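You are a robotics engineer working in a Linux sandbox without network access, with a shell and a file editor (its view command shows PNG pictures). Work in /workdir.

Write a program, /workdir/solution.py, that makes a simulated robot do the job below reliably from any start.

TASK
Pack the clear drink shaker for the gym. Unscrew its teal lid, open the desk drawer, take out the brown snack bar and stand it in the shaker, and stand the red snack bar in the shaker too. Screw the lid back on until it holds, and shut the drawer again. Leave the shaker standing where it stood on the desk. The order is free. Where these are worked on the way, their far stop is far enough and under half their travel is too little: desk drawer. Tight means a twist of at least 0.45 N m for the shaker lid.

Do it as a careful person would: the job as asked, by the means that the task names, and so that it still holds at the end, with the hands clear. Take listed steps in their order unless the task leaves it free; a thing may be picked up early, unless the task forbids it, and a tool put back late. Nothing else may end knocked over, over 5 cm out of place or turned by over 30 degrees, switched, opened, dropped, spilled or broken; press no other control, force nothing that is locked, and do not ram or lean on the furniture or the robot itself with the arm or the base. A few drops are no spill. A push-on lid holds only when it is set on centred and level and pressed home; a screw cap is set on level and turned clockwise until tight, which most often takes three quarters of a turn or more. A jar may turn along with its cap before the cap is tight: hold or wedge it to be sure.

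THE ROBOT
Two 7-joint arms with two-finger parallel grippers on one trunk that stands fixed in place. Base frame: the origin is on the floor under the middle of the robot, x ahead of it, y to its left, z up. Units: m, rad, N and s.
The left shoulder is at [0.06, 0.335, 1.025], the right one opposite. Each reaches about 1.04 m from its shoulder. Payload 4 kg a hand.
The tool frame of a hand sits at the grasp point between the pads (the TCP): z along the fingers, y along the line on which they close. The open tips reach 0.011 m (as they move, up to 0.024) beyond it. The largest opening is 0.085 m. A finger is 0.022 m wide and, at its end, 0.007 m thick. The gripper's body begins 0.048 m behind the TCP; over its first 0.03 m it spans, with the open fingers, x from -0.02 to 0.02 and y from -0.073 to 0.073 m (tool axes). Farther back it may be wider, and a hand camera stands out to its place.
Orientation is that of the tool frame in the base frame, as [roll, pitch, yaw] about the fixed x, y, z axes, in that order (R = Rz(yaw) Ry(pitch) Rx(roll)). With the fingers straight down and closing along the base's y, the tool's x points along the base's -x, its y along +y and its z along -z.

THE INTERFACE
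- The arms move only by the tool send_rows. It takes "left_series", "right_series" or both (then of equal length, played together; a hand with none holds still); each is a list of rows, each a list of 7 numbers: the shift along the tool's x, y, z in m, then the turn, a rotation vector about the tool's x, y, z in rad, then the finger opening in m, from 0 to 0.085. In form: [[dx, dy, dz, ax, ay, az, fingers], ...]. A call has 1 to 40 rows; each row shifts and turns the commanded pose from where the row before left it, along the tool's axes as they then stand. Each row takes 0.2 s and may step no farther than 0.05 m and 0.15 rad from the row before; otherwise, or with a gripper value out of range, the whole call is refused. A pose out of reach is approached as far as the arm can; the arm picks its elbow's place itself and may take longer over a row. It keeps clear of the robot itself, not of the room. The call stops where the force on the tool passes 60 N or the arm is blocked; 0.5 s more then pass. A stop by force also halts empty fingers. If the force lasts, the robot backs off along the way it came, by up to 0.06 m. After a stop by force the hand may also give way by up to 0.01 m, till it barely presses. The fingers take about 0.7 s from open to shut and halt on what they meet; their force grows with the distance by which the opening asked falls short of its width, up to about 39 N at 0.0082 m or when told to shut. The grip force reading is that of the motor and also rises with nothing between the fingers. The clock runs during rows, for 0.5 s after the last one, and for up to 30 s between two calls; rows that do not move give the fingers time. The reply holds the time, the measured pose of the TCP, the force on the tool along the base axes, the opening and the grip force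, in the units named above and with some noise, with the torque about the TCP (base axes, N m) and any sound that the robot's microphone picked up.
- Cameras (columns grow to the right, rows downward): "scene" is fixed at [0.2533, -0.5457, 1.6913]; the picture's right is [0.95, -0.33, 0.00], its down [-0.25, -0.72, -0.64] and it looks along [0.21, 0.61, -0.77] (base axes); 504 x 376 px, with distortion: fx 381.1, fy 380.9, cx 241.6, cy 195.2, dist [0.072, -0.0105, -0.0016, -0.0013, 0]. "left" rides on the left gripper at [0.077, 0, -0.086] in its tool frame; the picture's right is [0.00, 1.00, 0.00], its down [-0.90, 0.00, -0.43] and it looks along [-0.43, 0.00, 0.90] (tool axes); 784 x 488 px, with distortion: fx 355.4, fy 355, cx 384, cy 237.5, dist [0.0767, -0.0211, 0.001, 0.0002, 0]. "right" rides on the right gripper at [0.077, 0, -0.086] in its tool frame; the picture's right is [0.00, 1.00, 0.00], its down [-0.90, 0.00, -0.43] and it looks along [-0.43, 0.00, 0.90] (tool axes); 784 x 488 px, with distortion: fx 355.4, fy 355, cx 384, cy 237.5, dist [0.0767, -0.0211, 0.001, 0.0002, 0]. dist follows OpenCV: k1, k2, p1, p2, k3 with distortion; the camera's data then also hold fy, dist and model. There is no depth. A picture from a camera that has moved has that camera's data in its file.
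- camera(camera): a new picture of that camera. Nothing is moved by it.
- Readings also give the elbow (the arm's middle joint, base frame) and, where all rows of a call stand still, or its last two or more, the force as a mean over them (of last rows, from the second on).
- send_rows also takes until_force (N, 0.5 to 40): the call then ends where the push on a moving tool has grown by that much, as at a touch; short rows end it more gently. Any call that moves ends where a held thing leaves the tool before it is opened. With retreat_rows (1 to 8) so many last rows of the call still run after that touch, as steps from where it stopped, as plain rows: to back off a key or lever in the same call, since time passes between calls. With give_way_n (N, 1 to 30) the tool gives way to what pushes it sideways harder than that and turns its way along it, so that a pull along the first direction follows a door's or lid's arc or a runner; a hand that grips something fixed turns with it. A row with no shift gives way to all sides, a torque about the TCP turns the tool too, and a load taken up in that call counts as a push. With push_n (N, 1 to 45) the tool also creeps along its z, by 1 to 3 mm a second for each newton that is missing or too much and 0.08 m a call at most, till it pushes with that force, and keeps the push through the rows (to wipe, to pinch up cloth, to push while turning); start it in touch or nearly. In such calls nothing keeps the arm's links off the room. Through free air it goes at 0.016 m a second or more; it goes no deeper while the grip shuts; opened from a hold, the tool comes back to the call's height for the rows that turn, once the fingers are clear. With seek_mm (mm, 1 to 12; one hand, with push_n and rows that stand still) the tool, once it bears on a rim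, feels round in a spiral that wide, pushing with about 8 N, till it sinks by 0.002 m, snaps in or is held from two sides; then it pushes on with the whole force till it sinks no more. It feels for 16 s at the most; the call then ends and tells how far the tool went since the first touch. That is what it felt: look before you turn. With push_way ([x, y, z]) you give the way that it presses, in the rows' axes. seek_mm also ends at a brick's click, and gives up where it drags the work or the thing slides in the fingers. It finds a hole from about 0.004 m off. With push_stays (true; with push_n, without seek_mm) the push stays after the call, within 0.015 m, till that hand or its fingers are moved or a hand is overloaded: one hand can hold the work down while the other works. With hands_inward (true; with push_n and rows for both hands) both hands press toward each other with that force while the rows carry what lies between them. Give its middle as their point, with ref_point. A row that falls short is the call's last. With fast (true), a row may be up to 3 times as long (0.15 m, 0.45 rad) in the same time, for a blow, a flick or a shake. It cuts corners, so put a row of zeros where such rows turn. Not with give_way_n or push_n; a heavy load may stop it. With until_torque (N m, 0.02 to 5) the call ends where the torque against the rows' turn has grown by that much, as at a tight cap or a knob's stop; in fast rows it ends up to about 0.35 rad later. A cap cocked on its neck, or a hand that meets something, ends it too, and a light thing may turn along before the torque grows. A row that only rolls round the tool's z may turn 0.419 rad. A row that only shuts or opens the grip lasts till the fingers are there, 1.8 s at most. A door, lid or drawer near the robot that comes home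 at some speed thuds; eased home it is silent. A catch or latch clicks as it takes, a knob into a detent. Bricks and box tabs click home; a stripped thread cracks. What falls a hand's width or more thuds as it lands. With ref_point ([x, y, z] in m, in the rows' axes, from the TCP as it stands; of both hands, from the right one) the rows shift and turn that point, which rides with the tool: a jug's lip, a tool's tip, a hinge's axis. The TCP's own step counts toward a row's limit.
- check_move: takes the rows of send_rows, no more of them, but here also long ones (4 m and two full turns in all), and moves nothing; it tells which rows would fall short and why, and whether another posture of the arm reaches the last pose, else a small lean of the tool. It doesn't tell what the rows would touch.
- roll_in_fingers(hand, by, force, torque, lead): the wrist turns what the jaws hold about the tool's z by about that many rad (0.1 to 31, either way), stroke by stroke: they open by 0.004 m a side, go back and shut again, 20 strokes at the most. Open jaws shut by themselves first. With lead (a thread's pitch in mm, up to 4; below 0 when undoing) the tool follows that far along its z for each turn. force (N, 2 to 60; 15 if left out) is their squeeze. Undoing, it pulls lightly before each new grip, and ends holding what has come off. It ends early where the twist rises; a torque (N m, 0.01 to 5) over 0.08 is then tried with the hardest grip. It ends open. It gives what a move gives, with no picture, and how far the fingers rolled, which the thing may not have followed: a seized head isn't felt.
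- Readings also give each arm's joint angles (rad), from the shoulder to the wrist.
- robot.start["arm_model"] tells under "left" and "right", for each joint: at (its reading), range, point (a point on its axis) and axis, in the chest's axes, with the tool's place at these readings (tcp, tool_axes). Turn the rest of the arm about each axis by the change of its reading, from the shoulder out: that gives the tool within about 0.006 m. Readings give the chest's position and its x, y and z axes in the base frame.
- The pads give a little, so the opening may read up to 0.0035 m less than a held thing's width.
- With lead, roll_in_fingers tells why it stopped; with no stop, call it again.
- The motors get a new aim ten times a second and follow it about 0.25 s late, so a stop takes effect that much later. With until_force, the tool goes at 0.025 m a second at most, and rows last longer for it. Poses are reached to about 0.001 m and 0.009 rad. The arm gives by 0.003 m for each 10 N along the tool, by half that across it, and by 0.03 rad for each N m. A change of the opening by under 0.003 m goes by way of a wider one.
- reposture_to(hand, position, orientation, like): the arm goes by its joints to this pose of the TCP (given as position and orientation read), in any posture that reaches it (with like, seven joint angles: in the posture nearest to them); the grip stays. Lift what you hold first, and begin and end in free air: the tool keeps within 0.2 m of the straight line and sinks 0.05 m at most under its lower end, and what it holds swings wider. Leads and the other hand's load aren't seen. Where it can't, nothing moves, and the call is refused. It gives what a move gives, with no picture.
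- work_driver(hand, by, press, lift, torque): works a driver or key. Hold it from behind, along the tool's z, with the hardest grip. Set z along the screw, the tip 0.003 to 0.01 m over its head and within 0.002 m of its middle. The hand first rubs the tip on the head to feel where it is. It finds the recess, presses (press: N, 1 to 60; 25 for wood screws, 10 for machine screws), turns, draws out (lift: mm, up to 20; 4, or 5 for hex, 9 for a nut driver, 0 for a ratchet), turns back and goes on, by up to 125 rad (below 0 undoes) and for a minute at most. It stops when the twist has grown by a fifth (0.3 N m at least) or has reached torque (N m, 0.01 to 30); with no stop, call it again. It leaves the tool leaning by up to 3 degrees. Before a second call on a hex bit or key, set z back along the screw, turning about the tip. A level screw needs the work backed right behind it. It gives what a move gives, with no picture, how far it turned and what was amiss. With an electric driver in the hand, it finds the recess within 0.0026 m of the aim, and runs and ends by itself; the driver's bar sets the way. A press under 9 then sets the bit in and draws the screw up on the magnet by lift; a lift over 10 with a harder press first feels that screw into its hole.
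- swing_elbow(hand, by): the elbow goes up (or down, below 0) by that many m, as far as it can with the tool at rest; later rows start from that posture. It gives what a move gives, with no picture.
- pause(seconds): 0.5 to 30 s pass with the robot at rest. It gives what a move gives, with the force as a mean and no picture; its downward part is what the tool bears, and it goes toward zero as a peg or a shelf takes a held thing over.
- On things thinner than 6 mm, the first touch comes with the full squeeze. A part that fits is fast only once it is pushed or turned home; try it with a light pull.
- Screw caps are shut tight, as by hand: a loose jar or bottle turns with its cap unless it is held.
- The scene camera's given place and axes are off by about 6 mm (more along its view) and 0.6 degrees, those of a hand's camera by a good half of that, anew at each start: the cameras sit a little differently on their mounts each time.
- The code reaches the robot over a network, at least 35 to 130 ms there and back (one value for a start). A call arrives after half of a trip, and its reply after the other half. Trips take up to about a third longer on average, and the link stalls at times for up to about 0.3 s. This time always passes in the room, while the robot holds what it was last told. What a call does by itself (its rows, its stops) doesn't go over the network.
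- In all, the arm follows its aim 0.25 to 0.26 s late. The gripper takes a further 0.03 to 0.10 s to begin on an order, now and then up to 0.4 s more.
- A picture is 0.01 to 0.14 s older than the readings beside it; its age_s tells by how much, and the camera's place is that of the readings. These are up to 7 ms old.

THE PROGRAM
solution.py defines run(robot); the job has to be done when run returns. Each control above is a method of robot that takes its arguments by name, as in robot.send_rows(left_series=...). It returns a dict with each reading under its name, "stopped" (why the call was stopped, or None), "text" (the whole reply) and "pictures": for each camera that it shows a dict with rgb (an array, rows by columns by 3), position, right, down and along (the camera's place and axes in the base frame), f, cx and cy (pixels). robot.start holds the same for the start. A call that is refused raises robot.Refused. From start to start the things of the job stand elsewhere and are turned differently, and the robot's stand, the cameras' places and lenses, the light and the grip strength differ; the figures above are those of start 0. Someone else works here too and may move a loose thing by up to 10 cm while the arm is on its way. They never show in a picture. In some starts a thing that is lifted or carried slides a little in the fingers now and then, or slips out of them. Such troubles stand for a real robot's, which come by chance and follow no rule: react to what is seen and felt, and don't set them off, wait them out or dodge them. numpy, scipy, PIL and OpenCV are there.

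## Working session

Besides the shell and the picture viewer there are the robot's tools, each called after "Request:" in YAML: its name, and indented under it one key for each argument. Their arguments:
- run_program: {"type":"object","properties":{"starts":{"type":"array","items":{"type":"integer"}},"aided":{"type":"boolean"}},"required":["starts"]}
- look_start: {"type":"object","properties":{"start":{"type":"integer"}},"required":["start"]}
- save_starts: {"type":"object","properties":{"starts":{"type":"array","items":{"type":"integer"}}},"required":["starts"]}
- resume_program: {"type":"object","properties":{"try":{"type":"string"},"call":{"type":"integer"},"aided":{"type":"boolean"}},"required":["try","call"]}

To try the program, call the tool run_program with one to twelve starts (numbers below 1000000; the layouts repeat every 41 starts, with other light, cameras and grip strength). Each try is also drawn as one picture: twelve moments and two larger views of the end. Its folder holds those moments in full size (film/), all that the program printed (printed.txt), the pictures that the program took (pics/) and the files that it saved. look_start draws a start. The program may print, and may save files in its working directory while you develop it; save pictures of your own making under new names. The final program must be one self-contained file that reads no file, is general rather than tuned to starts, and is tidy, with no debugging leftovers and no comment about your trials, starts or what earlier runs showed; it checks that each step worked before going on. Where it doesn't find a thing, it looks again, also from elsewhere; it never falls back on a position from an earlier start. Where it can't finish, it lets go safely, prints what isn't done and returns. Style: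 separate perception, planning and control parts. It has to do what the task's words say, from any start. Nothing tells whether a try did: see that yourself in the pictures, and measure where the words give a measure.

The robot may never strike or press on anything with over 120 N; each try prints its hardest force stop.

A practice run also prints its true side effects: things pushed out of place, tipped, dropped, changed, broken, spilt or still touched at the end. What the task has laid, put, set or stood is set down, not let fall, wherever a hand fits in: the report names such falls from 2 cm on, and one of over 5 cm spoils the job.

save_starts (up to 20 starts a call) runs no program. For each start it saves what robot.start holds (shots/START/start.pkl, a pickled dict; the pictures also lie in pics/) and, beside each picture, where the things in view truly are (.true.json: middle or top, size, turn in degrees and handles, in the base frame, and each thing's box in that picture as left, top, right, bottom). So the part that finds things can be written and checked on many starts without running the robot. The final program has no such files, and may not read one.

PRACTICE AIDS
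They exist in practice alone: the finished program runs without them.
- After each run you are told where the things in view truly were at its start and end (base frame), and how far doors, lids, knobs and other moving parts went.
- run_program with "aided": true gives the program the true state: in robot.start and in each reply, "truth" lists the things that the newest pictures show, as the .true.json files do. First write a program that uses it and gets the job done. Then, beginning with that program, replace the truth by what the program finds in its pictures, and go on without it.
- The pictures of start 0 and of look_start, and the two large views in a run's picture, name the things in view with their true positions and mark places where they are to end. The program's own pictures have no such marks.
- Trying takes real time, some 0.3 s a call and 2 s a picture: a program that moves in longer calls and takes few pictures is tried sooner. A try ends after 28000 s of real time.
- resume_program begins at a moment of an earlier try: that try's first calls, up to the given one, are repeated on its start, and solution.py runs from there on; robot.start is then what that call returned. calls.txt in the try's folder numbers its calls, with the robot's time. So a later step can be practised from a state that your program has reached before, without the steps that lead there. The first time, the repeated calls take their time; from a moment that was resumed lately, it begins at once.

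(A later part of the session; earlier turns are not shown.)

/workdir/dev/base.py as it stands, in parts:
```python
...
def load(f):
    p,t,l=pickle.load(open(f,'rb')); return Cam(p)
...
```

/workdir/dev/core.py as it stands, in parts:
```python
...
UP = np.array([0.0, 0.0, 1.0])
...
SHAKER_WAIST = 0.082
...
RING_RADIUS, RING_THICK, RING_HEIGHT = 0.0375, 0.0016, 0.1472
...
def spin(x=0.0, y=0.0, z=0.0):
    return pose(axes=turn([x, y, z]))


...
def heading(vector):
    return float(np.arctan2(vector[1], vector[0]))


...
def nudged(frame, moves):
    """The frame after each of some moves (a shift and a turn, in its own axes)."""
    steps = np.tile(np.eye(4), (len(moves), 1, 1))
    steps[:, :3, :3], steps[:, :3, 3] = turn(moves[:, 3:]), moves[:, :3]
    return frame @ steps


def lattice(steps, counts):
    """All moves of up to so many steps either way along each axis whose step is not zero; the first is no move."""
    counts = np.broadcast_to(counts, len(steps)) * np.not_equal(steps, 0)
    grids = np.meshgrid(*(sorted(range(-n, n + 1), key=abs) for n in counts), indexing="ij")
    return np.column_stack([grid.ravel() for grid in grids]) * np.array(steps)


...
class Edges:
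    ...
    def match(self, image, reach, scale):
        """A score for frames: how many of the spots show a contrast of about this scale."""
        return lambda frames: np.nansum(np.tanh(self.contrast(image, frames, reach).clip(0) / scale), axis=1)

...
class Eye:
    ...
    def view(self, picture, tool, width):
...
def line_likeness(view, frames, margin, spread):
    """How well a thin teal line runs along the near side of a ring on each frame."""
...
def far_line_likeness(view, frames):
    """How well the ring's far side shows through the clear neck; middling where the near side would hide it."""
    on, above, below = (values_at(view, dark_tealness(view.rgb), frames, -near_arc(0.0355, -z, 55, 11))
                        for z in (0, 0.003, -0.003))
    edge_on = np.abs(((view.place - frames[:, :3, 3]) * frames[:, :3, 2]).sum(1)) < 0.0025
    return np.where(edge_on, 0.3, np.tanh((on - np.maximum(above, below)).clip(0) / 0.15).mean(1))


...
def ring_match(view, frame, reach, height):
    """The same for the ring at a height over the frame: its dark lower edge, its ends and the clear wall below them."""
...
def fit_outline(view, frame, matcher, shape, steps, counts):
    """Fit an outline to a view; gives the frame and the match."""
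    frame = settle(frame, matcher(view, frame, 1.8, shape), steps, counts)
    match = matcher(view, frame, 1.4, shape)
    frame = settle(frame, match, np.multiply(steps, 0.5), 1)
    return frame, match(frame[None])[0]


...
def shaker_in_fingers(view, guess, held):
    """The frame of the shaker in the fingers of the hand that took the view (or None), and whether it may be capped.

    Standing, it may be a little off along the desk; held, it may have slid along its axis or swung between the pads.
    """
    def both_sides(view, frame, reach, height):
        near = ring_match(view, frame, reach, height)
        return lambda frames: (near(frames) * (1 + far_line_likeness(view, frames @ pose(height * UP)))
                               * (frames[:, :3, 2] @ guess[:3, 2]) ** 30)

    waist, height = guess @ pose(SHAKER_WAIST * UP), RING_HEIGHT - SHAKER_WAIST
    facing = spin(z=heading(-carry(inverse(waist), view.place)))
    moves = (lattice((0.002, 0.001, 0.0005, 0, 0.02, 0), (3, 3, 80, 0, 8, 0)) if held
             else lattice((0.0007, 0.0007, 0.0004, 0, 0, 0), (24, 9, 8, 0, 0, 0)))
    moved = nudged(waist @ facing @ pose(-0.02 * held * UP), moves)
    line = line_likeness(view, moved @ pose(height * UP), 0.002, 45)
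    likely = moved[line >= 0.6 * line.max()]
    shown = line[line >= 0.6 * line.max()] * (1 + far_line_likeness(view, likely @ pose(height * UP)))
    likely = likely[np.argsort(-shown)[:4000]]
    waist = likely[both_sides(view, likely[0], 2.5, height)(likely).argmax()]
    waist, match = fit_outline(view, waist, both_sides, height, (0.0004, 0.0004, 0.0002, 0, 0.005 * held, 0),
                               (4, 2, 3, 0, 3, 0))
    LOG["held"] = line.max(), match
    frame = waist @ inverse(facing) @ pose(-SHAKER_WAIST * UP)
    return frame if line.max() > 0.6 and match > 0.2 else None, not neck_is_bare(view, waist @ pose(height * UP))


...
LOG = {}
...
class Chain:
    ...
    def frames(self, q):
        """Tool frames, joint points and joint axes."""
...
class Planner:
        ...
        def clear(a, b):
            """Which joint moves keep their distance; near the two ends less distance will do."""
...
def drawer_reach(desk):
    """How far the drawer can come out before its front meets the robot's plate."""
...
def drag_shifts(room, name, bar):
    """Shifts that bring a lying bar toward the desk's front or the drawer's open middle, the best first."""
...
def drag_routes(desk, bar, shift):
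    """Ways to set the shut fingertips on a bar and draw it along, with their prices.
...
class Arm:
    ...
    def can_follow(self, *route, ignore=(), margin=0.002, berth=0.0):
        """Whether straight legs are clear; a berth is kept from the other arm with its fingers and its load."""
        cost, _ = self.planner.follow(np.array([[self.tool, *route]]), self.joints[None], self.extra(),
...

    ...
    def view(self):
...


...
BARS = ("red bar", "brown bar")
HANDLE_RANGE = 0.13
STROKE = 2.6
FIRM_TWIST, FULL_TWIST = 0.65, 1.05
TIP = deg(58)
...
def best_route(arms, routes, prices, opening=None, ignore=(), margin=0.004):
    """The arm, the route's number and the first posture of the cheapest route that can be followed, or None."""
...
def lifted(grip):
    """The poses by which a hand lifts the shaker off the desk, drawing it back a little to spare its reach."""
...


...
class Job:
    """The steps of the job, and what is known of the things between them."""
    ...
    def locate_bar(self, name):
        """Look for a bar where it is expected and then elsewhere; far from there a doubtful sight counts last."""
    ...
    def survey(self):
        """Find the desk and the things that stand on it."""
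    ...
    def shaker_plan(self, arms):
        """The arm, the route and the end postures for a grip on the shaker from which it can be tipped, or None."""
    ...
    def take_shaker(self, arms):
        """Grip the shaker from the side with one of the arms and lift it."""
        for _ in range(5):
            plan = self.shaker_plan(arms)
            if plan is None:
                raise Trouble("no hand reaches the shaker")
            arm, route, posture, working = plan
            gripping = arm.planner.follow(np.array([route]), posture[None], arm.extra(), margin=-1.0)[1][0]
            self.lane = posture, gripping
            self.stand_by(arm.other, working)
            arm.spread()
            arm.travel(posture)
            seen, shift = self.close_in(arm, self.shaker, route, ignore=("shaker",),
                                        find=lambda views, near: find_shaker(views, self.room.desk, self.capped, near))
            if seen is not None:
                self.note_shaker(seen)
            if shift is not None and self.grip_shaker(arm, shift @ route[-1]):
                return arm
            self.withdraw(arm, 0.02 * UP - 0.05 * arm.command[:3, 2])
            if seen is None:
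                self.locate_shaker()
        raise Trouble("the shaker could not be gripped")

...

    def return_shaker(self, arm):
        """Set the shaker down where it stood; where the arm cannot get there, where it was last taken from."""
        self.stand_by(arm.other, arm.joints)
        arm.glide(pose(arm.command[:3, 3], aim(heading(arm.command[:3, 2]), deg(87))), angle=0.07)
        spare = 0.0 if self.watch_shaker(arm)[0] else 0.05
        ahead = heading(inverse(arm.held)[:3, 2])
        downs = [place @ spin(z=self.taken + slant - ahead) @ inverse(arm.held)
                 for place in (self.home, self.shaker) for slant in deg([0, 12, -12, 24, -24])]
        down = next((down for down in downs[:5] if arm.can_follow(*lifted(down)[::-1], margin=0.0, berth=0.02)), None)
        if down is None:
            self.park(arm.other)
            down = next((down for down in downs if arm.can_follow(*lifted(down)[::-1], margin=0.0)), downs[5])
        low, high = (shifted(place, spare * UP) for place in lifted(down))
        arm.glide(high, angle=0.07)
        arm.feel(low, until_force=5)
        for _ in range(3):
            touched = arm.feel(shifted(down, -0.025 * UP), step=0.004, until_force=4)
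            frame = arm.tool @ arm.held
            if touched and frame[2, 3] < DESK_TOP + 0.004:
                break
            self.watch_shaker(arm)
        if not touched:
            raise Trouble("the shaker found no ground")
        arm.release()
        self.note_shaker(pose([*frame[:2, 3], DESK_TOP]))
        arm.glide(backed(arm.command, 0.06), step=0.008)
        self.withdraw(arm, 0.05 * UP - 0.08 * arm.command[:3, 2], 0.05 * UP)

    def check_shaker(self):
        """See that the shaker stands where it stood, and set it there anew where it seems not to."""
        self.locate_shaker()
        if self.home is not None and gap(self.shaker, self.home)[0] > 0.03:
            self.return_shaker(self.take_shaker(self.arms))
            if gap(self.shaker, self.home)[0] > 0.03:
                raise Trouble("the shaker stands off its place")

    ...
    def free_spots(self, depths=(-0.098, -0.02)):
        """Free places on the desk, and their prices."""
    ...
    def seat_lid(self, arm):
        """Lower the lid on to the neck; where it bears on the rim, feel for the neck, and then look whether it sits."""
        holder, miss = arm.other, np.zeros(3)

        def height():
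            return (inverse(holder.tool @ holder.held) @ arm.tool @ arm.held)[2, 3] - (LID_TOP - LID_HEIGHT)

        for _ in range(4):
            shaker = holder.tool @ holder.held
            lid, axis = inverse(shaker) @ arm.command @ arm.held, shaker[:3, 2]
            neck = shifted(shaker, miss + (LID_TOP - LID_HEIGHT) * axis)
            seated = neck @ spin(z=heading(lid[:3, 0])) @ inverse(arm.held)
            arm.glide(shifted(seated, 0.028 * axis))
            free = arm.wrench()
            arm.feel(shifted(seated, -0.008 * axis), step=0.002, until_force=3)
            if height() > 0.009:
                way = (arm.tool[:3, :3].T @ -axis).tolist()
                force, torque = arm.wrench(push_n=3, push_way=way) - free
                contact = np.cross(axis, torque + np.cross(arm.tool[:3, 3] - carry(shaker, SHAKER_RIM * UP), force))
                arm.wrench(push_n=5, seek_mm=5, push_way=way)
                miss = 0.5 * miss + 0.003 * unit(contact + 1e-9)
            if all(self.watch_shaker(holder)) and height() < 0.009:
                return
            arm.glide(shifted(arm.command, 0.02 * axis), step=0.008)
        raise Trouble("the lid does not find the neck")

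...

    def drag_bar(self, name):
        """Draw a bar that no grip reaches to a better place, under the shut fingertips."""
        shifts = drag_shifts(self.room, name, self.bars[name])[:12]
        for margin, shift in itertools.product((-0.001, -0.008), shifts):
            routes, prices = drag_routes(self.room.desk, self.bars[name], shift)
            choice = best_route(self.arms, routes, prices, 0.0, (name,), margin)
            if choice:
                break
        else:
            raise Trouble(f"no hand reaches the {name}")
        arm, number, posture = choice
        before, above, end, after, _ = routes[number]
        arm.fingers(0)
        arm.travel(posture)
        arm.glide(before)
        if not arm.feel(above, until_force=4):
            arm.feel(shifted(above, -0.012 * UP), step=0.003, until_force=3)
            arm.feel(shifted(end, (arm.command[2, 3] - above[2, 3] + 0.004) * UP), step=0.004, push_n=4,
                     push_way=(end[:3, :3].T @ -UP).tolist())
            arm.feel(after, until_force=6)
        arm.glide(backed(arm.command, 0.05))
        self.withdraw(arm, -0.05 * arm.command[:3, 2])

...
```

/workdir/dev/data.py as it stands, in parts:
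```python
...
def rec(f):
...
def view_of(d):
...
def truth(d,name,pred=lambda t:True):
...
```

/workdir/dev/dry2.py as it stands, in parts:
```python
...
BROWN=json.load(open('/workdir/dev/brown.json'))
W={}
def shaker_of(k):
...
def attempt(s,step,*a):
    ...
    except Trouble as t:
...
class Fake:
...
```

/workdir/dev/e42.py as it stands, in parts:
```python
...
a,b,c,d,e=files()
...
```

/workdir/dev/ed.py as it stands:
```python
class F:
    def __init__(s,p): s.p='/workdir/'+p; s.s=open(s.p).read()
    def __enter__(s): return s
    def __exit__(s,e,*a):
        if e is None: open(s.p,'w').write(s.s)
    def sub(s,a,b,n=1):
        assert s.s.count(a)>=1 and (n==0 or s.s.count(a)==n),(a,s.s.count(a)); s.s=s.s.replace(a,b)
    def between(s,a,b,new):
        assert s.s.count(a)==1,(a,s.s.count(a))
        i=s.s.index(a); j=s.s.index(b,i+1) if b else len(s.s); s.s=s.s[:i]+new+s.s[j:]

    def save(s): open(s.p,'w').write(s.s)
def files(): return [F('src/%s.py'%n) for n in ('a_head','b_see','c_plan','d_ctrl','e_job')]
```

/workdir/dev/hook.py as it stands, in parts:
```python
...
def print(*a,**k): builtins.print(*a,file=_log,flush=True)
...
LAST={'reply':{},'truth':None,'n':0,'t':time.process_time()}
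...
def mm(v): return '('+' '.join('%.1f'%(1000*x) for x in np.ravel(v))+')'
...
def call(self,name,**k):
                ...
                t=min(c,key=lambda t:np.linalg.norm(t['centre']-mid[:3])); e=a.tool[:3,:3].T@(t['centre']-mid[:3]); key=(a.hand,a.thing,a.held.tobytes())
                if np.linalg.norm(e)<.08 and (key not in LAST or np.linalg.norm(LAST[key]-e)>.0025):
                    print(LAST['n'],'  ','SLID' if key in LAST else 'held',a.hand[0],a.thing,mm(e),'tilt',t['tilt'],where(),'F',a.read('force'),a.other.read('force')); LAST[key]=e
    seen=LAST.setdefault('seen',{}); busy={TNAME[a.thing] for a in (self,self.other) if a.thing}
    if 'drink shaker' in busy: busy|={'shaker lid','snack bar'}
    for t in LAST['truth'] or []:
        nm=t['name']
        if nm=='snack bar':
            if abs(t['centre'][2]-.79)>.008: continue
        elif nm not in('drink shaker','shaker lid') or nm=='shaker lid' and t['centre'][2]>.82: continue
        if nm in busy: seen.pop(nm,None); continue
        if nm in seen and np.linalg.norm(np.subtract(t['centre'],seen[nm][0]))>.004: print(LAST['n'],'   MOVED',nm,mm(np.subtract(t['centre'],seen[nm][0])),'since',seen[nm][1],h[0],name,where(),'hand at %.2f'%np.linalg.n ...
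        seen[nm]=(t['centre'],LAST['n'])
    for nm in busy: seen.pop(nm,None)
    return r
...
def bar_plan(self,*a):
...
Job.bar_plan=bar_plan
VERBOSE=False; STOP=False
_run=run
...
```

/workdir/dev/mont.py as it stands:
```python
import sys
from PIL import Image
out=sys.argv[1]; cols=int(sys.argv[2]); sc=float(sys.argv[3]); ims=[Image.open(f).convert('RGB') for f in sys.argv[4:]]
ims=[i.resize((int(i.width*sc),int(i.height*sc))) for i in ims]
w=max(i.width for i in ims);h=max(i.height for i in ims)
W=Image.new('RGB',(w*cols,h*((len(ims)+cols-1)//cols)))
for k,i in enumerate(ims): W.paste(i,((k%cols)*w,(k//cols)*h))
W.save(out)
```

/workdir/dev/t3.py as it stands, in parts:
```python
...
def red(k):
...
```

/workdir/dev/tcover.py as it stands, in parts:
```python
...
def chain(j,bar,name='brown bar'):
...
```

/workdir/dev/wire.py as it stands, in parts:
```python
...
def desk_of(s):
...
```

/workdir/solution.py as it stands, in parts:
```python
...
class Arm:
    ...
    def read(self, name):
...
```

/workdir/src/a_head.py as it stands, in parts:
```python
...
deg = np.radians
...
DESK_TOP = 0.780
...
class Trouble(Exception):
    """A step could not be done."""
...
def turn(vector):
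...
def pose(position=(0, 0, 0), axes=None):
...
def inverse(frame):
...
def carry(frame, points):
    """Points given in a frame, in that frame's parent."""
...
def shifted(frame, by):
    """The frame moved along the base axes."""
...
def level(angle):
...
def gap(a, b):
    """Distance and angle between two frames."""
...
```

```bash
cd /workdir; R=runs/059_start333; ls $R | grep -E 'v1[0-4].*png'; cat dev/dry2.py; cat dev/dbar.py
```

```text
v105_left_desk_views-overview.png
v106_right_desk_views-overview.png
v122_left_desk_views-overview.png
v123_right_desk_views-overview.png
v139_left_desk_views-overview.png
v140_right_desk_views-overview.png
v141_left_desk_views-overview.png
v142_right_desk_views-overview.png
v143_left_desk_views-overview.png
v144_right_desk_views-overview.png
v145_left_desk_views-overview.png
v146_right_desk_views-overview.png
v147_left_desk_views-overview.png
v148_right_desk_views-overview.png
"""kinematic dry run of the job on a layout; k>=41: things are moved at random"""
import os; os.environ['OMP_NUM_THREADS']=os.environ['OPENBLAS_NUM_THREADS']='1'
import sys,pickle,json,time,traceback; sys.path.insert(0,'/workdir/dev')
import core; from core import *
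from wire import desk_of
from t3 import red
np.set_printoptions(precision=3,suppress=True,linewidth=200)
BROWN=json.load(open('/workdir/dev/brown.json'))
W={}
def shaker_of(k):
    for c in ('scene','left','right'):
        for t in json.load(open(f'/workdir/shots/{k}/pics/000_{c}.true.json'))['things']:
            if t['name']=='drink shaker': return pose([*t['centre'][:2],.78])
class V:
    def hide_balls(s,b): pass
Arm.view=lambda a: V(); Job.scene_view=lambda j: V(); Eye.calibrate=lambda *a: None
core.find_desk=lambda v: W['desk']
core.find_shaker=lambda v,d,c,near=None: W['job'].shaker if W['job'].shaker is not None else W['shaker']
core.find_lid=lambda v,d,near=None: W['job'].lid
core.find_clutter=lambda *a: np.empty((0,3))
core.shaker_in_fingers=lambda v,g,held: (g,True)
core.bar_in_fingers=lambda v,t,b: b
def find_bar(v,room,name,surface,near=None,lenient=False):
    j=W['job']
    if name in j.bars:
        b=j.bars[name]
        if abs(b[2,3]-surface)>.05: return None
        return b@spin(z=np.pi) if near is not None and b[:3,0]@near[:3,0]<0 else b
    b=W[name]
    return W['desk']@pose([b[0]-room.pulled,b[1],.6565],turn([0,0,deg(b[2])])) if name=='brown bar' else b
core.find_bar=find_bar
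def stack(): return [f.name for f in traceback.extract_stack() if hasattr(Job,f.name)]
def ctx(): return stack()[-1]
def setq(a,q):
    T=a.chain.frames(q[None])[0][0]; r=a.readings; h=a.hand
    r[h+'_joint angles']=q; r[h+'_position']=T[:3,3]; r[h+'_orientation']=Rotation.from_matrix(T[:3,:3]).as_euler('xyz')
NEAR={'unscrew','grip_lid','lift_lid','seat_lid','screw_tight','meet','hand_over','feel_for_fin','pack','put_lid_on','cap','turn_over'}
def watch(a,qs,secs):
    c=ctx(); cen,r=arm_balls(a.chain,qs,a.extra()); j=W['job']
    o=(ball_distance(cen,a.other.balls(bare=c in NEAR))-r).min(1)
    if o.min()<(-.003 if c in NEAR else .015) and o.min()<min(o[0],o[-1] if c=='present' else 1)-.004: W['notes'].append(f'OTHER {c} {o.min():.3f}')
    st=stack(); ig=['drawer']*('slide_drawer' in st)+['shaker']*(c in('grip_shaker','return_shaker') or 'take_shaker' in st and c=='close_in')+['lid']*('take_lid' in st or c=='put_down')+list(BARS)*('take_bar' in st)
    d=(a.room.distance(cen,ig)-r).min(1)
    if c not in('slide_drawer','drag_bar') and d.min()<-.004 and d.min()<d[0]-.004 and not (c in('return_shaker','put_down') and d.argmin()==len(d)-1 and len(d)<5): W['notes'].append(f'ROOM {c} {d.min():.3f}')
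    for b in (a,a.other):
        if b.thing:
            T=b.chain.frames(qs)[0] if b is a else b.tool[None]
            p=carry(inverse(j.room.desk),(T@b.held)[:,:3,3])
            desk=(p[:,0]>-.11)&(p[:,1]>-.52)&(p[:,1]<.44); drawer=~desk&(p[:,0]>DRAWER_FRONT-j.room.pulled+.04)&(abs(p[:,1])<.28)
            W['over'].setdefault(b.thing[-3:],np.zeros(3)); W['over'][b.thing[-3:]]+=secs*np.array([desk.mean(),drawer.mean(),(~desk&~drawer).mean()])
def move(a,*route,step=.02):
    q=a.joints[None]; here=a.tool; qs=[q[0]]; secs=.7
    for g in route:
        l,s=gap(here,g); secs+=.2*max(l/step,s/.1)
        for sh in np.linspace(0,1,2+int(max(l/.03,s/.15)))[1:]: q,ok=a.chain.track(blend(here,g,sh)[None],q,4); qs.append(q[0])
        here=g
    watch(a,np.array(qs),secs); setq(a,q[0]); a.command=route[-1]
    if not ok[0]: W['notes'].append(f'short {ctx()} {np.round(gap(a.tool,route[-1]),3)}')
def feel(a,*route,step=.006,angle=0,**o):
    W['calls']+=1; c=ctx(); g=route[-1]; l=gap(a.tool,g)[0]; f=o.get('until_force'); back=None
    if c=='slide_drawer': back={5:.018,12:.025}.get(f)
    elif c in('return_shaker','set_down') and f==4: back=.025
    elif c=='unscrew' and f==3: back=.004
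    elif c in('seat_lid','put_down') and f: back=.01
    elif c=='drag_bar' and f==3: back=.008
    elif c=='drag_bar' and 'push_n' in o:
        j=W['job']; n=W['name']; j.note_bar(n,shifted(j.bars[n],(carry(g,[0,0,.024])-carry(a.tool,[0,0,.024]))*[1,1,0])); W['notes'].append('drag')
    elif 'until_torque' in o: a.readings[a.hand+'_wrist_torque']=-1.1*a.tool[:3,2]; move(a,*route); return True
    move(a,*route[:-1],g if back is None else blend(a.tool,g,1-back/l),step=step); return back is not None
def fingers(a,w):
    W['calls']+=1; a.opening=w
    if w==0:
        c=ctx(); w={'grip_shaker':.080,'grip_lid':.075,'take_bar':.0333,'grip_bar':.0333}.get(c,0)
        if c=='slide_drawer': w=.012 if a.width<.04 else .026
        if c=='feel_for_fin':
            W['probe']=W.get('probe',0)+1; w=.02 if W['probe']%4 else .003
            if w<.01: W['notes']+=['ho%s'%carry(inverse(a.room.desk),a.tool[:3,3])[:2].round(2)]
    a.readings[a.hand+'_width']=w; watch(a,a.joints[None],1.3); return w
def call(a,name,**k):
    W['calls']+=1
    if name=='reposture_to':
        q=np.array(k['like']); watch(a,a.joints+np.linspace(0,1,9)[:,None]*(q-a.joints),2.3); setq(a,q)
    return {'stopped':None}
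Arm.feel,Arm.fingers,Arm.call=feel,fingers,call
Job.note_drawer_front=lambda *a: None
_tb=Job.take_bar
def tb(s,name): W['name']=name; return _tb(s,name)
Job.take_bar=tb
def attempt(s,step,*a):
    try: step(*a); return True
    except Trouble as t:
        W['notes'].append(f'FAIL {step.__name__}{a or ""}: {t} @'+'/'.join(f.name for f in traceback.extract_tb(t.__traceback__)[1:])); raise SystemExit
Job.attempt=attempt
class Fake:
    def __init__(s,k): s.start=pickle.load(open(f'/workdir/shots/{k}/start.pkl','rb'))
def dry(n):
    k=n%41; rng=np.random.default_rng(n)
    W.clear(); W.update({'desk':desk_of(k),'shaker':shaker_of(k),'red bar':red(k),'brown bar':BROWN.get(str(k),(0,-.15,30)),'calls':0,'notes':[],'over':{}})
    while n>=41:
        nm=('shaker','red bar')[rng.integers(2)]; ot=W['red bar' if nm=='shaker' else 'shaker']
        F=shifted(W[nm],rng.uniform(.03,.09)*level(rng.uniform(0,7))); p=carry(inverse(W['desk']),F[:3,3])
        if -.09<p[0]<.15 and -.4<p[1]<.4 and np.linalg.norm((F-ot)[:2,3])>.11 and min(np.linalg.norm(F[:2,3]-[.06,s]) for s in(.335,-.335))<.99: W[nm]=F; break
    t=time.time(); j=W['job']=Job(Fake(k)); core.print=lambda *a:None
    try: j.run()
    except SystemExit: pass
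    print(n,W['calls'],'%.0fs'%(time.time()-t),*['%s:%s'%(a,'/'.join('%.0f'%x for x in b)) for a,b in W['over'].items()],*W['notes'],flush=True); return j
if __name__=='__main__':
    for k in sys.argv[1:]: dry(int(k))
"""dry: pick a bar at random places and hand it over"""
import sys,warnings; sys.path.insert(0,'/workdir/dev'); warnings.simplefilter('ignore')
from dry2 import *
_su=Planner.step_up
def su(p,t,q,x): W['notes'].append('%.0f'%(1000*p.clearance(q[None],x)[0])); return _su(p,t,q,x)
Planner.step_up=su
def one(k,n):
    rng=np.random.default_rng(1000*k+n); b=np.array(BROWN.get(str(k),(0,-.15,30)),float)
    while n:
        c=b+[*(rng.uniform(.0,.1)*level(rng.uniform(0,7)))[:2],rng.uniform(-90,90)]; ends=c[:2]+np.outer([1,-1],.065*level(deg(c[2]))[:2])
        if abs(ends[:,1]).max()<.285 and ends[:,0].min()>-.115 and c[0]<.16: b=c; break
    W.clear(); W.update({'desk':desk_of(k),'shaker':shaker_of(k),'red bar':red(k),'brown bar':b,'calls':0,'notes':[],'over':{}})
    t=time.time(); j=W['job']=Job(Fake(k)); j.survey(); j.room.pulled=drawer_reach(j.room.desk)
    try: j.attempt(lambda: j.hand_over(j.take_bar('brown bar')))
    except SystemExit: pass
    print(k,n,'%.3f'%j.room.pulled,b.round(2),'%.0fs'%(time.time()-t),*[x for x in W['notes'] if x[:2]!='ho'],flush=True)
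for k in sys.argv[2:]:
    for n in range(int(sys.argv[1])): one(int(k),n)
```

```bash
cd /workdir; cp -r src src_bak10; nproc; python - <<'E'
import re,glob,numpy as np
for runs in (['055'],['058','059']):
  for cap in ('True','False'):
    E=[]
    for r in runs:
      for f in glob.glob(f'runs/{r}_start*/log.txt'):
        for l in open(f):
            m=re.match(r'(\d+) +see shaker_in_fingers (\S+) \((.*?)\)(.*?)\[(.*)\] '+cap,l)
            if m and 'watch' in m[2]:
                e=np.array(m[3].split(),float); E.append(np.linalg.norm(e))
                if np.linalg.norm(e)>3: print('  ',f[5:17],l.strip()[:120])
    print(runs,cap,len(E),np.percentile(E,[50,90,99,100]).round(1))
E
cat > dev/dred.py <<'E'
"""dry: red bar moved by 10 cm in some way; uncap, pack, check the shaker"""
import sys,warnings; sys.path.insert(0,'/workdir/dev'); warnings.simplefilter('ignore')
from dry2 import *
def one(k,n):
    rng=np.random.default_rng(1000*k+n); b=red(k); s=shaker_of(k); d=desk_of(k)
    if n==0: b=pose([.99,.249,b[2,3]],turn([0,0,deg(-95)]))
    else:
      for i in range(2000):
        F=shifted(b,rng.uniform(.07,.1)*level(rng.uniform(0,7))); p=carry(inverse(d),F[:3,3]); r=np.linalg.norm((F-s)[:2,3])
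        if -.09<p[0]<.17 and -.4<p[1]<.42 and .1<r<.16+i/5000 and min(np.linalg.norm(F[:2,3]-[.06,x]) for x in(.335,-.335))<.99: b=F; break
    W.clear(); W.update({'desk':d,'shaker':s,'red bar':b,'brown bar':BROWN.get(str(k),(0,-.15,30)),'calls':0,'notes':[],'over':{}})
    t=time.time(); j=W['job']=Job(Fake(k)); j.survey(); j.room.pulled=drawer_reach(j.room.desk)
    try:
        j.attempt(j.pack,'red bar')
        if getattr(j,'aside',0): W['notes'].append('ASIDE %.2f'%gap(j.shaker,s)[0]); j.attempt(j.pack,'brown bar'); j.attempt(j.cap); j.attempt(j.check_shaker)
    except SystemExit: pass
    print(k,n,b[:2,3].round(2),s[:2,3].round(2),'%.0fs'%(time.time()-t),'off %.3f'%gap(j.shaker,s)[0],*[x[:110] for x in W['notes'] if x[:2]!='ho'],flush=True)
for a in sys.argv[1:]: one(*map(int,a.split(':')))
E
cd dev; time (echo 5:0; for k in $(seq 0 40); do echo $k:1; done) | xargs -P $(nproc) -n 3 python dred.py > /tmp/dred0.txt 2>&1; grep -c . /tmp/dred0.txt; grep -E 'FAIL|ROOM|OTHER|short|Error' /tmp/dred0.txt | cut -c1-200
```

```text
2
   055_start354 67   see shaker_in_fingers return_shaker/watch_shaker (4.4 -0.3 -1.0) [0.6  0.29] True
['055'] True 63 [1.1 1.9 3.5 4.5]
   055_start346 87   see shaker_in_fingers return_shaker/watch_shaker (2.1 3.8 -0.9) [1.   0.68] False
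   055_start350 85   see shaker_in_fingers return_shaker/watch_shaker (4.2 2.5 -1.2) [1.  0.8] False
   055_start350 164   see shaker_in_fingers present/watch_shaker (10.2 -2.8 -0.1) ERR [0.99 0.46] False
   055_start350 170   see shaker_in_fingers present/watch_shaker (17.1 -6.8 0.3) ERR [0.99 0.56] False
   055_start350 179   see shaker_in_fingers return_shaker/watch_shaker (11.4 -7.3 -3.7) ERR [1.   0.56] False
   055_start354 230   see shaker_in_fingers present/watch_shaker (-2.8 0.5 -1.6) [1.   0.84] False
   055_start343 160   see shaker_in_fingers present/watch_shaker (3.1 0.3 1.0) [0.99 0.54] False
['055'] False 100 [ 1.1  1.9 14.1 18.4]
   058_start359 348   see shaker_in_fingers return_shaker/watch_shaker (-1.4 2.0 -3.0) [1.   0.66] True
   058_start358 59   see shaker_in_fingers present/watch_shaker (-1.5 0.6 -2.6) [0.99 0.72] True
   059_start328 362   see shaker_in_fingers present/watch_shaker (0.5 2.0 -3.3) [1.   0.51] True
   059_start328 391   see shaker_in_fingers return_shaker/watch_shaker (1.0 2.1 -2.4) [1.   0.53] True
   059_start333 317   see shaker_in_fingers present/watch_shaker (-2.0 1.7 -1.9) [1.   0.55] True
   059_start333 355   see shaker_in_fingers return_shaker/watch_shaker (-4.0 0.3 -2.0) [1.   0.54] True
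   059_start352 65   see shaker_in_fingers present/watch_shaker (-0.8 0.8 -3.0) [1.   0.59] True
   059_start330 65   see shaker_in_fingers present/watch_shaker (-2.4 1.9 -3.8) [1.   0.57] True
   059_start330 366   see shaker_in_fingers present/watch_shaker (-2.3 1.6 -3.3) [1.   0.61] True
   059_start330 369   see shaker_in_fingers present/watch_shaker (-2.5 2.1 -3.9) [1.   0.61] True
['058', '059'] True 120 [1.2 2.8 4.8 5.1]
   058_start357 330   see shaker_in_fingers seat_lid/watch_shaker (0.3 -3.2 0.4) [1.   0.49] False
   058_start357 349   see shaker_in_fingers return_shaker/watch_shaker (-0.1 -7.1 -0.8) ERR [1.   0.41] False
['058', '059'] False 232 [1.1 1.8 2.4 7.1]
42
5 0 [0.99 0.25] [0.86 0.25] 12s off 0.000 FAIL pack('red bar',): no hand reaches the red bar @pack/tb/take_bar/drag_bar
22 1 [0.87 0.16] [0.73 0.19] 8s off 0.000 drag drag FAIL pack('red bar',): no hand reaches the red bar @pack/tb/take_bar/drag_bar
36 1 [0.94 0.04] [0.83 0.15] 6s off 0.000 drag drag FAIL pack('red bar',): no hand reaches the red bar @pack/tb/take_bar/drag_bar
real	2m34.027s
user	4m45.369s
sys	0m12.631s
```

```bash
cd /workdir; sed -n 1,40p dev/data.py; ls -t dev/*.py | head -12; R=runs/059_start330; python dev/mont.py /tmp/m.png 2 0.8 $R/v065*.png $R/v114*.png $R/v369*.png runs/059_start328/v362*.png
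```

```text
import sys,pickle,glob,json,time,os; sys.path.insert(0,'/workdir/dev')
from core import *
np.set_printoptions(precision=4, suppress=True, linewidth=200)
def rec(f):
    f=f[:-4]; d=pickle.load(open(f+'.pkl','rb')); d['picture']['rgb']=cv2.imread(f+'.png')[:,:,::-1].copy(); d['file']=f
    d['cam']=os.path.basename(f).split('_')[1]; d['start']=int(f.split('_start')[1].split('/')[0]); d['tag']=f.split('/')[-2][:3]+'_%d_'%d['start']+os.path.basename(f)[1:6]; return d
def files(pat,runs='0[1-9]*'): return sorted(glob.glob(f'/workdir/runs/{runs}_start*/v*{pat}.png'))
def start_of(k): return pickle.load(open(f'/workdir/shots/{k}/start.pkl','rb'))
def tool_of(r,h): return pose(r[h+'_position'],Rotation.from_euler('xyz',r[h+'_orientation']).as_matrix())
def save(ims,cols,out='m'):
    h=max(i.shape[0] for i in ims); w=max(i.shape[1] for i in ims); W=np.zeros((h*((len(ims)+cols-1)//cols),w*cols,3),np.uint8)
    for k,i in enumerate(ims):
        i=np.clip(i,0,255).astype(np.uint8); W[k//cols*h:k//cols*h+i.shape[0],k%cols*w:k%cols*w+i.shape[1]]=i if i.ndim==3 else i[...,None]
    cv2.imwrite(f'/workdir/pics/{out}.png',W[:,:,::-1])
_eyes={}
def view_of(d):
    if d['cam']=='scene': return View(d['picture'])
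    key=(d['start'],d['cam'])
    if key not in _eyes:
        cache=f'/workdir/dev/cache/{key[0]}_{key[1]}.pkl'; e=Eye()
        if os.path.exists(cache): e.correction,e.match=pickle.load(open(cache,'rb'))
        else:
            for f in sorted(glob.glob(os.path.dirname(d['file'])+f'/v*_{d["cam"]}_*.png'))[:3]:
                x=rec(f); e.view(x['picture'],x['tool'],x['width'])
            os.makedirs('/workdir/dev/cache',exist_ok=True); pickle.dump((e.correction,e.match),open(cache,'wb'))
        e.calibrate=lambda *a:None; _eyes[key]=e
    return _eyes[key].view(d['picture'],d['tool'],d['width'])
def truth(d,name,pred=lambda t:True):
    return next((t for t in d['truth'] or [] if t['name']==name and pred(t)),None)
dev/dred.py
dev/core.py
dev/tb3.py
dev/fd6.py
dev/tw3.py
dev/x13.py
dev/tw2.py
dev/tw.py
dev/dm.py
dev/e42.py
dev/e41.py
dev/fd5.py
```

View /tmp/m.png

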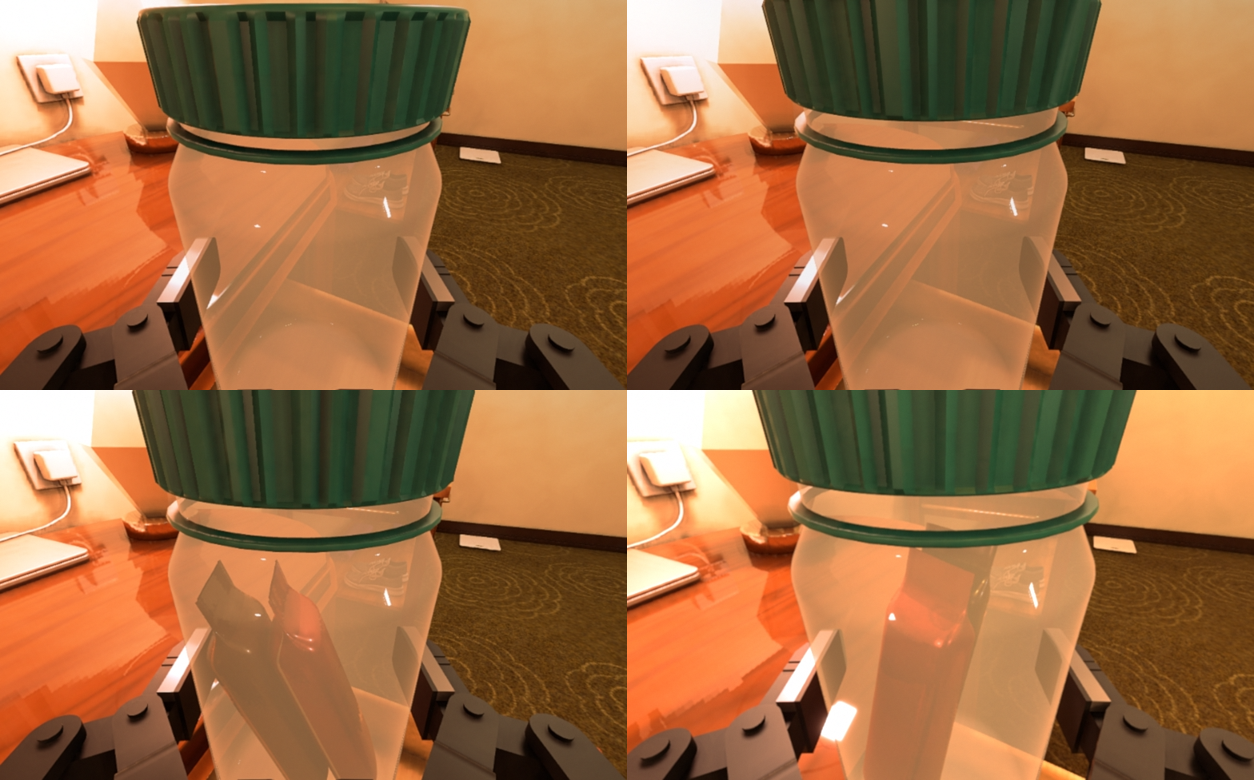

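```bash
cd /workdir/dev; cat tw3.py | head -30; cat > tw4.py <<'E'
from data import *
import core
for f in ['059_start330/v065','059_start330/v366','059_start328/v362','059_start333/v355','059_start352/v065','058_start359/v348','059_start330/v114']:
    d=rec(glob.glob('/workdir/runs/'+f+'*.png')[0]); v=view_of(d); t=truth(d,'drink shaker'); g=d['tool']@d['held']
    F,_=shaker_in_fingers(v,g,True); m=core.LOG['held'][1]
    T=pose(np.subtract(t['centre'],[0,0,.084])); h=RING_HEIGHT-SHAKER_WAIST
    out=[]
    for X in (F,T):
        w=X@pose(SHAKER_WAIST*UP); fa=spin(z=heading(-carry(inverse(w),v.place))); w=w@fa
        if X is T: w,_=fit_outline(v,w,ring_match,h,(0.0004,0.0004,0.0002,0,0.005,0),(3,3,4,0,2,0))
        out.append('err %s tilt %.1f near %.2f far %.2f'%((1000*(carry(w,[0,0,.002])-t['centre'])).round(1),np.degrees(np.arccos(w[2,2])),ring_match(v,w,1.4,h)(w[None])[0],far_line_likeness(v,(w@pose(h*UP))[None])[0]))
    print(f,'guess',(1000*(carry(g,[0,0,.084])-t['centre'])).round(1),'| found',out[0],'| true',out[1])
E
python tw4.py
```

```text
from data import *
for f in files('watch_shaker','058')[:0]+sorted(glob.glob('/workdir/runs/058_start357/v3[0-4]*watch_shaker.png'))+sorted(glob.glob('/workdir/runs/055_start341/v3[67]*watch_shaker.png')):
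    d=rec(f); v=view_of(d); F,cap=shaker_in_fingers(v,d['tool']@d['held'],True); W=F@spin(z=heading(-carry(inverse(F),v.place)))
    print(d['tag'],os.path.basename(f).split('_',2)[2][:10],cap,'top band row if 6 mm lower',np.median(v.project(carry(W,near_arc(LID_RADIUS,RING_HEIGHT+.0125-.006,60)))[:,1]).round())
059_start330/v065 guess [-1.   1.  -1.6] | found err [-2.2  1.1 -2.2] tilt 3.0 near 0.62 far 0.00 | true err [-1.3 -0.8  0.3] tilt 0.3 near 0.70 far 0.01
059_start330/v366 guess [-1.   0.4 -1.4] | found err [-1.9  0.2 -0.1] tilt 1.6 near 0.69 far 0.02 | true err [-1.7 -0.8  0.5] tilt 0.6 near 0.68 far 0.03
059_start328/v362 guess [-1.   1.9 -2.3] | found err [-0.5  2.3 -2. ] tilt 2.4 near 0.51 far 0.17 | true err [-0.1  0.7  0.1] tilt 0.2 near 0.59 far 0.02
059_start333/v355 guess [0.1 0.4 5.3] | found err [-2.1 -0.2 -0.9] tilt 1.1 near 0.57 far 0.02 | true err [-0.7 -0.3  0.9] tilt 0.8 near 0.36 far 0.03
059_start352/v065 guess [ 0.6 -1.  -0.4] | found err [-1.2  1.5 -2.7] tilt 4.1 near 0.49 far 0.27 | true err [-0.4 -0.7 -0.1] tilt 0.3 near 0.69 far 0.02
058_start359/v348 guess [-0.7  1.2 -2. ] | found err [-1.4  1.  -2.4] tilt 4.6 near 0.54 far 0.23 | true err [ 0.4 -0.5 -0.1] tilt 1.1 near 0.46 far 0.01
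059_start330/v114 guess [ 0.2  0.2 -0. ] | found err [-1.7  0.4  0.2] tilt 1.0 near 0.68 far 0.02 | true err [-1.2 -0.4  0.6] tilt 0.1 near 0.70 far 0.02
```

```bash
cd /workdir/dev; cat > tw5.py <<'E'
import os; os.environ['OMP_NUM_THREADS']='1'
from data import *
import core
cv2.setNumThreads(1)
def new(view, guess, held, P=2, BON=1.1):
    def both_sides(view, frame, reach, height):
        near = ring_match(view, frame, reach, height)
        return lambda frames: (near(frames) * (1 + far_line_likeness(view, frames @ pose(height * UP))**P)
                               * (frames[:, :3, 2] @ guess[:3, 2]) ** 30)
    waist, height = guess @ pose(SHAKER_WAIST * UP), RING_HEIGHT - SHAKER_WAIST
    facing = spin(z=heading(-carry(inverse(waist), view.place)))
    moves = lattice((0.002, 0.001, 0.0005, 0, 0.02, 0), (3, 3, 80, 0, 8, 0))
    moved = nudged(waist @ facing @ pose(-0.02 * held * UP), moves)
    line = line_likeness(view, moved @ pose(height * UP), 0.002, 45)
    likely = moved[line >= 0.6 * line.max()]
    shown = line[line >= 0.6 * line.max()] * (1 + far_line_likeness(view, likely @ pose(height * UP)))
    likely = likely[np.argsort(-shown)[:4000]]
    best = likely[both_sides(view, likely[0], 2.5, height)(likely).argmax()]
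    fits=[fit_outline(view, w, both_sides, height, (0.0004, 0.0004, 0.0002, 0, 0.005 * held, 0),(4, 2, 3, 0, 3, 0)) for w in (waist@facing,best)]
    fr=lambda w: w @ inverse(facing) @ pose(-SHAKER_WAIST * UP)
    k=int(fits[1][1]>BON*fits[0][1]); w,match=fits[k]
    return (fr(w) if line.max() > 0.6 and match > 0.2 else None), [(fr(w),m) for w,m in fits]
out=[]
for run in sys.argv[2:]:
  for D in sorted(glob.glob(f'/workdir/runs/{run}')):
    held=None
    for f in sorted(glob.glob(D+'/v*_shaker.png')):
        if 'grip_shaker' in f: held=None; continue
        if 'watch_shaker' not in f: continue
        d=rec(f); v=view_of(d); t=truth(d,'drink shaker')
        if held is None: held=d['held']
        O,cap=shaker_in_fingers(v,d['tool']@d['held'],True); N,fits=new(v,d['tool']@held,True)
        if N is not None:
            off=carry(inverse(d['tool']),carry(N,carry(inverse(N),d['tool'][:3,3])[2]*UP)); held=inverse(d['tool'])@shifted(N,-off[1]*d['tool'][:3,1])
        if not t: continue
        er=lambda F: (np.nan,np.nan) if F is None else (1000*np.linalg.norm(carry(F,[0,0,.084])-t['centre']),abs(np.degrees(np.arccos(min(1,F[2,2])))-t['tilt']))
        out.append((d['tag'],cap,er(O),er(N),[(er(F),m) for F,m in fits]))
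pickle.dump(out,open(f'/tmp/tw5_{sys.argv[1]}.pkl','wb'))
E
time (python tw5.py a '058_start*' '055_start350' '055_start346' & python tw5.py b '059_start*' '055_start354' '055_start343'; wait)
cat > tw6.py <<'E'
import pickle,numpy as np
R=pickle.load(open('/tmp/tw5_a.pkl','rb'))+pickle.load(open('/tmp/tw5_b.pkl','rb'))
for cap in (True,False):
    for k,n in ((2,'old'),(3,'new')):
        E=np.array([r[k] for r in R if r[1]==cap]); print(cap,n,len(E),'none',np.isnan(E[:,0]).sum(),'mm',np.nanpercentile(E[:,0],[50,90,98,100]).round(1),'deg',np.nanpercentile(E[:,1],[50,90,98,100]).round(1))
for r in R:
    if r[3][0]>3 or r[3][1]>2.5: print(r[0],r[1],np.round(r[2],1),np.round(r[3],1),[(np.round(e,1).tolist(),round(float(m),2)) for e,m in r[4]])
E
python tw6.py
```

```text
True old 201 none 3 mm [ 1.3  2.3  4.2 19.3] deg [0.5 2.  3.6 5.4]
True new 201 none 3 mm [1.1 1.7 2.2 3. ] deg [0.4 0.9 1.4 1.8]
False old 219 none 0 mm [1.1 1.7 2.2 4.2] deg [0.3 0.6 0.9 1.5]
False new 219 none 0 mm [1.1 1.6 2.1 3.9] deg [0.2 0.5 0.8 1. ]
055_343_160_r False [4.2 1. ] [3.9 1. ] [([40.5, 1.0], 0.0), ([3.9, 1.0], 0.53)]
055_343_162_r False [2.7 0.2] [3.3 0.2] [([3.3, 0.2], 0.53), ([2.7, 0.1], 0.53)]
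real	8m3.050s
user	14m42.586s
sys	0m14.612s
```

```bash
cd /workdir/dev; cat > e50.py <<'E'
from ed import *
a,b,c,d,e=files()
b.sub('''    Standing, it may be a little off along the desk; held, it may have slid along its axis or swung between the pads.
''','''    Standing, it may be a little off along the desk; held, it may have slid along its axis or swung between the pads.
    A fit away from the guess counts only where it is clearly the better one.
''')
b.sub("(1 + far_line_likeness(view, frames @ pose(height * UP)))\n                               * (frames","(1 + far_line_likeness(view, frames @ pose(height * UP)) ** 2)\n                               * (frames")
b.sub('''    waist = likely[both_sides(view, likely[0], 2.5, height)(likely).argmax()]
    waist, match = fit_outline(view, waist, both_sides, height, (0.0004, 0.0004, 0.0002, 0, 0.005 * held, 0),
                               (4, 2, 3, 0, 3, 0))
''','''    stayed, strayed = (fit_outline(view, start, both_sides, height, (0.0004, 0.0004, 0.0002, 0, 0.005 * held, 0),
                                   (4, 2, 3, 0, 3, 0))
                       for start in (waist @ facing, likely[both_sides(view, likely[0], 2.5, height)(likely).argmax()]))
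    waist, match = strayed if strayed[1] > 1.1 * stayed[1] else stayed
''')
e.sub('''    def return_shaker(self, arm):
        """Set the shaker down where it stood; where the arm cannot get there, where it was last taken from."""
''','''    def return_shaker(self, arm, aside=()):
        """Set the shaker down on one of some places aside or where it stood; failing that, where it was taken from."""
''')
e.sub('''        ahead = heading(inverse(arm.held)[:3, 2])
        downs = [place @ spin(z=self.taken + slant - ahead) @ inverse(arm.held)
                 for place in (self.home, self.shaker) for slant in deg([0, 12, -12, 24, -24])]
''','''        ahead, slants = heading(inverse(arm.held)[:3, 2]), deg([0, 12, -12, 24, -24, 40, -40])
        downs = [place @ spin(z=self.taken + slant - ahead) @ inverse(arm.held)
                 for place in (*aside, self.home, self.shaker) for slant in slants]
''')
e.sub('''            down = next((down for down in downs if arm.can_follow(*lifted(down)[::-1], margin=0.0)), downs[5])
''','''            down = next((down for down in downs if arm.can_follow(*lifted(down)[::-1], margin=0.0)),
                        downs[-len(slants)])
''')
e.sub('''    def check_shaker(self):
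''','''    def set_shaker_aside(self, bar):
        """Stand the shaker out of the way to a bar for the time being."""
        spots, prices = self.free_spots((-0.06, 0.0))
        prices += 2 * np.linalg.norm(spots - self.shaker[:3, 3], axis=1)
        places = [pose(spot) for spot in spots[np.argsort(prices)] if gap(pose(spot), bar)[0] > IN_THE_WAY]
        self.return_shaker(self.take_shaker(self.arms), places[:10])

    def check_shaker(self):
''')
e.sub('''            self.return_shaker(self.take_shaker(self.arms))
            if gap''','''            nearer = [min(self.arms, key=lambda arm: np.linalg.norm(self.home[:3, 3] - arm.chain.shoulder))]
            self.return_shaker(self.take_shaker(nearer if self.shaker_plan(nearer) else self.arms))
            if gap''')
e.sub("HANDLE_RANGE = 0.13\n","HANDLE_RANGE = 0.13\nIN_THE_WAY = 0.25\n")
e.sub('''            if plan is None:
                self.drag_bar(name)
                self.locate_bar(name)
''','''            if plan is None:
                self.free_bar(name, surface)
                self.locate_bar(name)
''')
e.sub('''    def drag_bar(self, name):
        """Draw a bar that no grip reaches to a better place, under the shut fingertips."""
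        shifts = drag_shifts(self.room, name, self.bars[name])[:12]
        for margin, shift in itertools.product((-0.001, -0.008), shifts):
            routes, prices = drag_routes(self.room.desk, self.bars[name], shift)
            choice = best_route(self.arms, routes, prices, 0.0, (name,), margin)
            if choice:
                break
        else:
            raise Trouble(f"no hand reaches the {name}")
        arm, number, posture = choice
        before, above, end, after, _ = routes[number]
''','''    def free_bar(self, name, surface):
        """Where no grip reaches a bar, draw it to a better place, or else take the shaker out of the way."""
        bar = self.bars[name]
        hindered = surface == DESK_TOP and gap(bar, self.shaker)[0] < IN_THE_WAY
        margins = (0.004,) if hindered else (-0.001, -0.008)
        for margin, shift in itertools.product(margins, drag_shifts(self.room, name, bar)[:12]):
            routes, prices = drag_routes(self.room.desk, bar, shift)
            choice = best_route(self.arms, routes, prices, 0.0, (name,), margin)
            if choice:
                arm, number, posture = choice
                return self.drag_bar(arm, routes[number], posture)
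        if not hindered:
            raise Trouble(f"no hand reaches the {name}")
        self.set_shaker_aside(bar)

    def drag_bar(self, arm, route, posture):
        """Draw a bar along under the shut fingertips."""
        before, above, end, after, _ = route
''')
e.sub('''        for _ in range(4):
            shaker = holder.tool @ holder.held
''','''        for failures in range(4):
            shaker = holder.tool @ holder.held
''')
e.sub("            if height() > 0.009:\n                way","            if failures or height() > 0.009:\n                way")
b.save(); e.save()
E
python e50.py && cd .. && ./build && cd dev && sed -i "s/^def one(k,n):/_sa=Job.set_shaker_aside\ndef sa(j,b): j.aside=1; _sa(j,b); W['notes'].append('aside%s'%j.shaker[:2,3].round(2))\nJob.set_shaker_aside=sa\ndef one(k,n):/" dred.py && time (echo 5:0 22:1 36:1 5:1 5:2 5:3 22:2 36:2; grep drag /tmp/dred0.txt | grep -v FAIL | awk '{print $1":"$2}') | xargs -P 2 -n 2 python dred.py 2>&1 | cut -c1-220
```

```text
36 1 [0.94 0.04] [0.83 0.15] 19s off 0.000 drag drag aside[0.83 0.41] ASIDE 0.00
5 0 [0.99 0.25] [0.86 0.25] 21s off 0.000 aside[ 0.83 -0.  ] drag drag ASIDE 0.00
5 1 [0.92 0.15] [0.86 0.25] 7s off 0.000 drag
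22 1 [0.87 0.16] [0.73 0.19] 18s off 0.000 drag drag aside[ 0.78 -0.19] ASIDE 0.00
5 2 [0.97 0.23] [0.86 0.25] 19s off 0.000 aside[ 0.83 -0.  ] ASIDE 0.00
22 2 [0.86 0.1 ] [0.73 0.19] 9s off 0.000
5 3 [0.96 0.24] [0.86 0.25] 20s off 0.000 aside[ 0.83 -0.  ] ASIDE 0.00
36 2 [0.9  0.04] [0.83 0.15] 18s off 0.000 drag aside[0.83 0.41] ASIDE 0.00
1 1 [ 0.95 -0.16] [ 1.   -0.03] 7s off 0.000 drag
18 1 [0.92 0.11] [0.8  0.15] 9s off 0.000 drag
5 1 [0.92 0.15] [0.86 0.25] 8s off 0.000 drag
real	1m21.911s
user	2m31.686s
sys	0m5.132s
```

```bash
cd /workdir; cat > dev/force.py <<'E'

_tb=Job.take_bar
def take_bar(self,name):
    if name=='red bar' and not LAST.get('forced'):
        LAST['forced']=1
        if self.bar_plan(name,DESK_TOP,[]): self.set_shaker_aside(self.bars[name])
    return _tb(self,name)
Job.take_bar=take_bar
E
python - <<'E'
s=open('/workdir/dev/hook.py').read()
s=s.replace("VERBOSE=False; STOP=False","""_sa=Job.set_shaker_aside
def set_shaker_aside(self,bar):
    _sa(self,bar); print(LAST['n'],'!! ASIDE',mm(self.shaker[:2,3]),'home',mm(self.home[:2,3]))
Job.set_shaker_aside=set_shaker_aside
VERBOSE=False; STOP=False""")
s=s.replace("            if abs(t['centre'][2]-.79)>.008: continue\n","            if abs(t['centre'][2]-.79)>.008 or sum(u['name']==nm and abs(u['centre'][2]-.79)<.008 for u in LAST['truth'])>1: continue\n")
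open('/workdir/dev/hook.py','w').write(s)
E
./build force; tail -20 solution.py
```

```text
    P=_bp(self,*a); print(LAST['n'],'   PLAN',a[0],len(a[2]),P and (P[0].hand[0],P[1],'lean %.0f'%np.degrees(np.arcsin(P[3][-1][2,1])),'tilt %.0f'%np.degrees(np.arccos(-P[3][-1][2,2])))); return P
Job.bar_plan=bar_plan
_sa=Job.set_shaker_aside
def set_shaker_aside(self,bar):
    _sa(self,bar); print(LAST['n'],'!! ASIDE',mm(self.shaker[:2,3]),'home',mm(self.home[:2,3]))
Job.set_shaker_aside=set_shaker_aside
VERBOSE=False; STOP=False
_run=run
def run(robot):
    try: _run(robot)
    except SystemExit: pass
    except Exception: print(traceback.format_exc())

_tb=Job.take_bar
def take_bar(self,name):
    if name=='red bar' and not LAST.get('forced'):
        LAST['forced']=1
        if self.bar_plan(name,DESK_TOP,[]): self.set_shaker_aside(self.bars[name])
    return _tb(self,name)
Job.take_bar=take_bar
```

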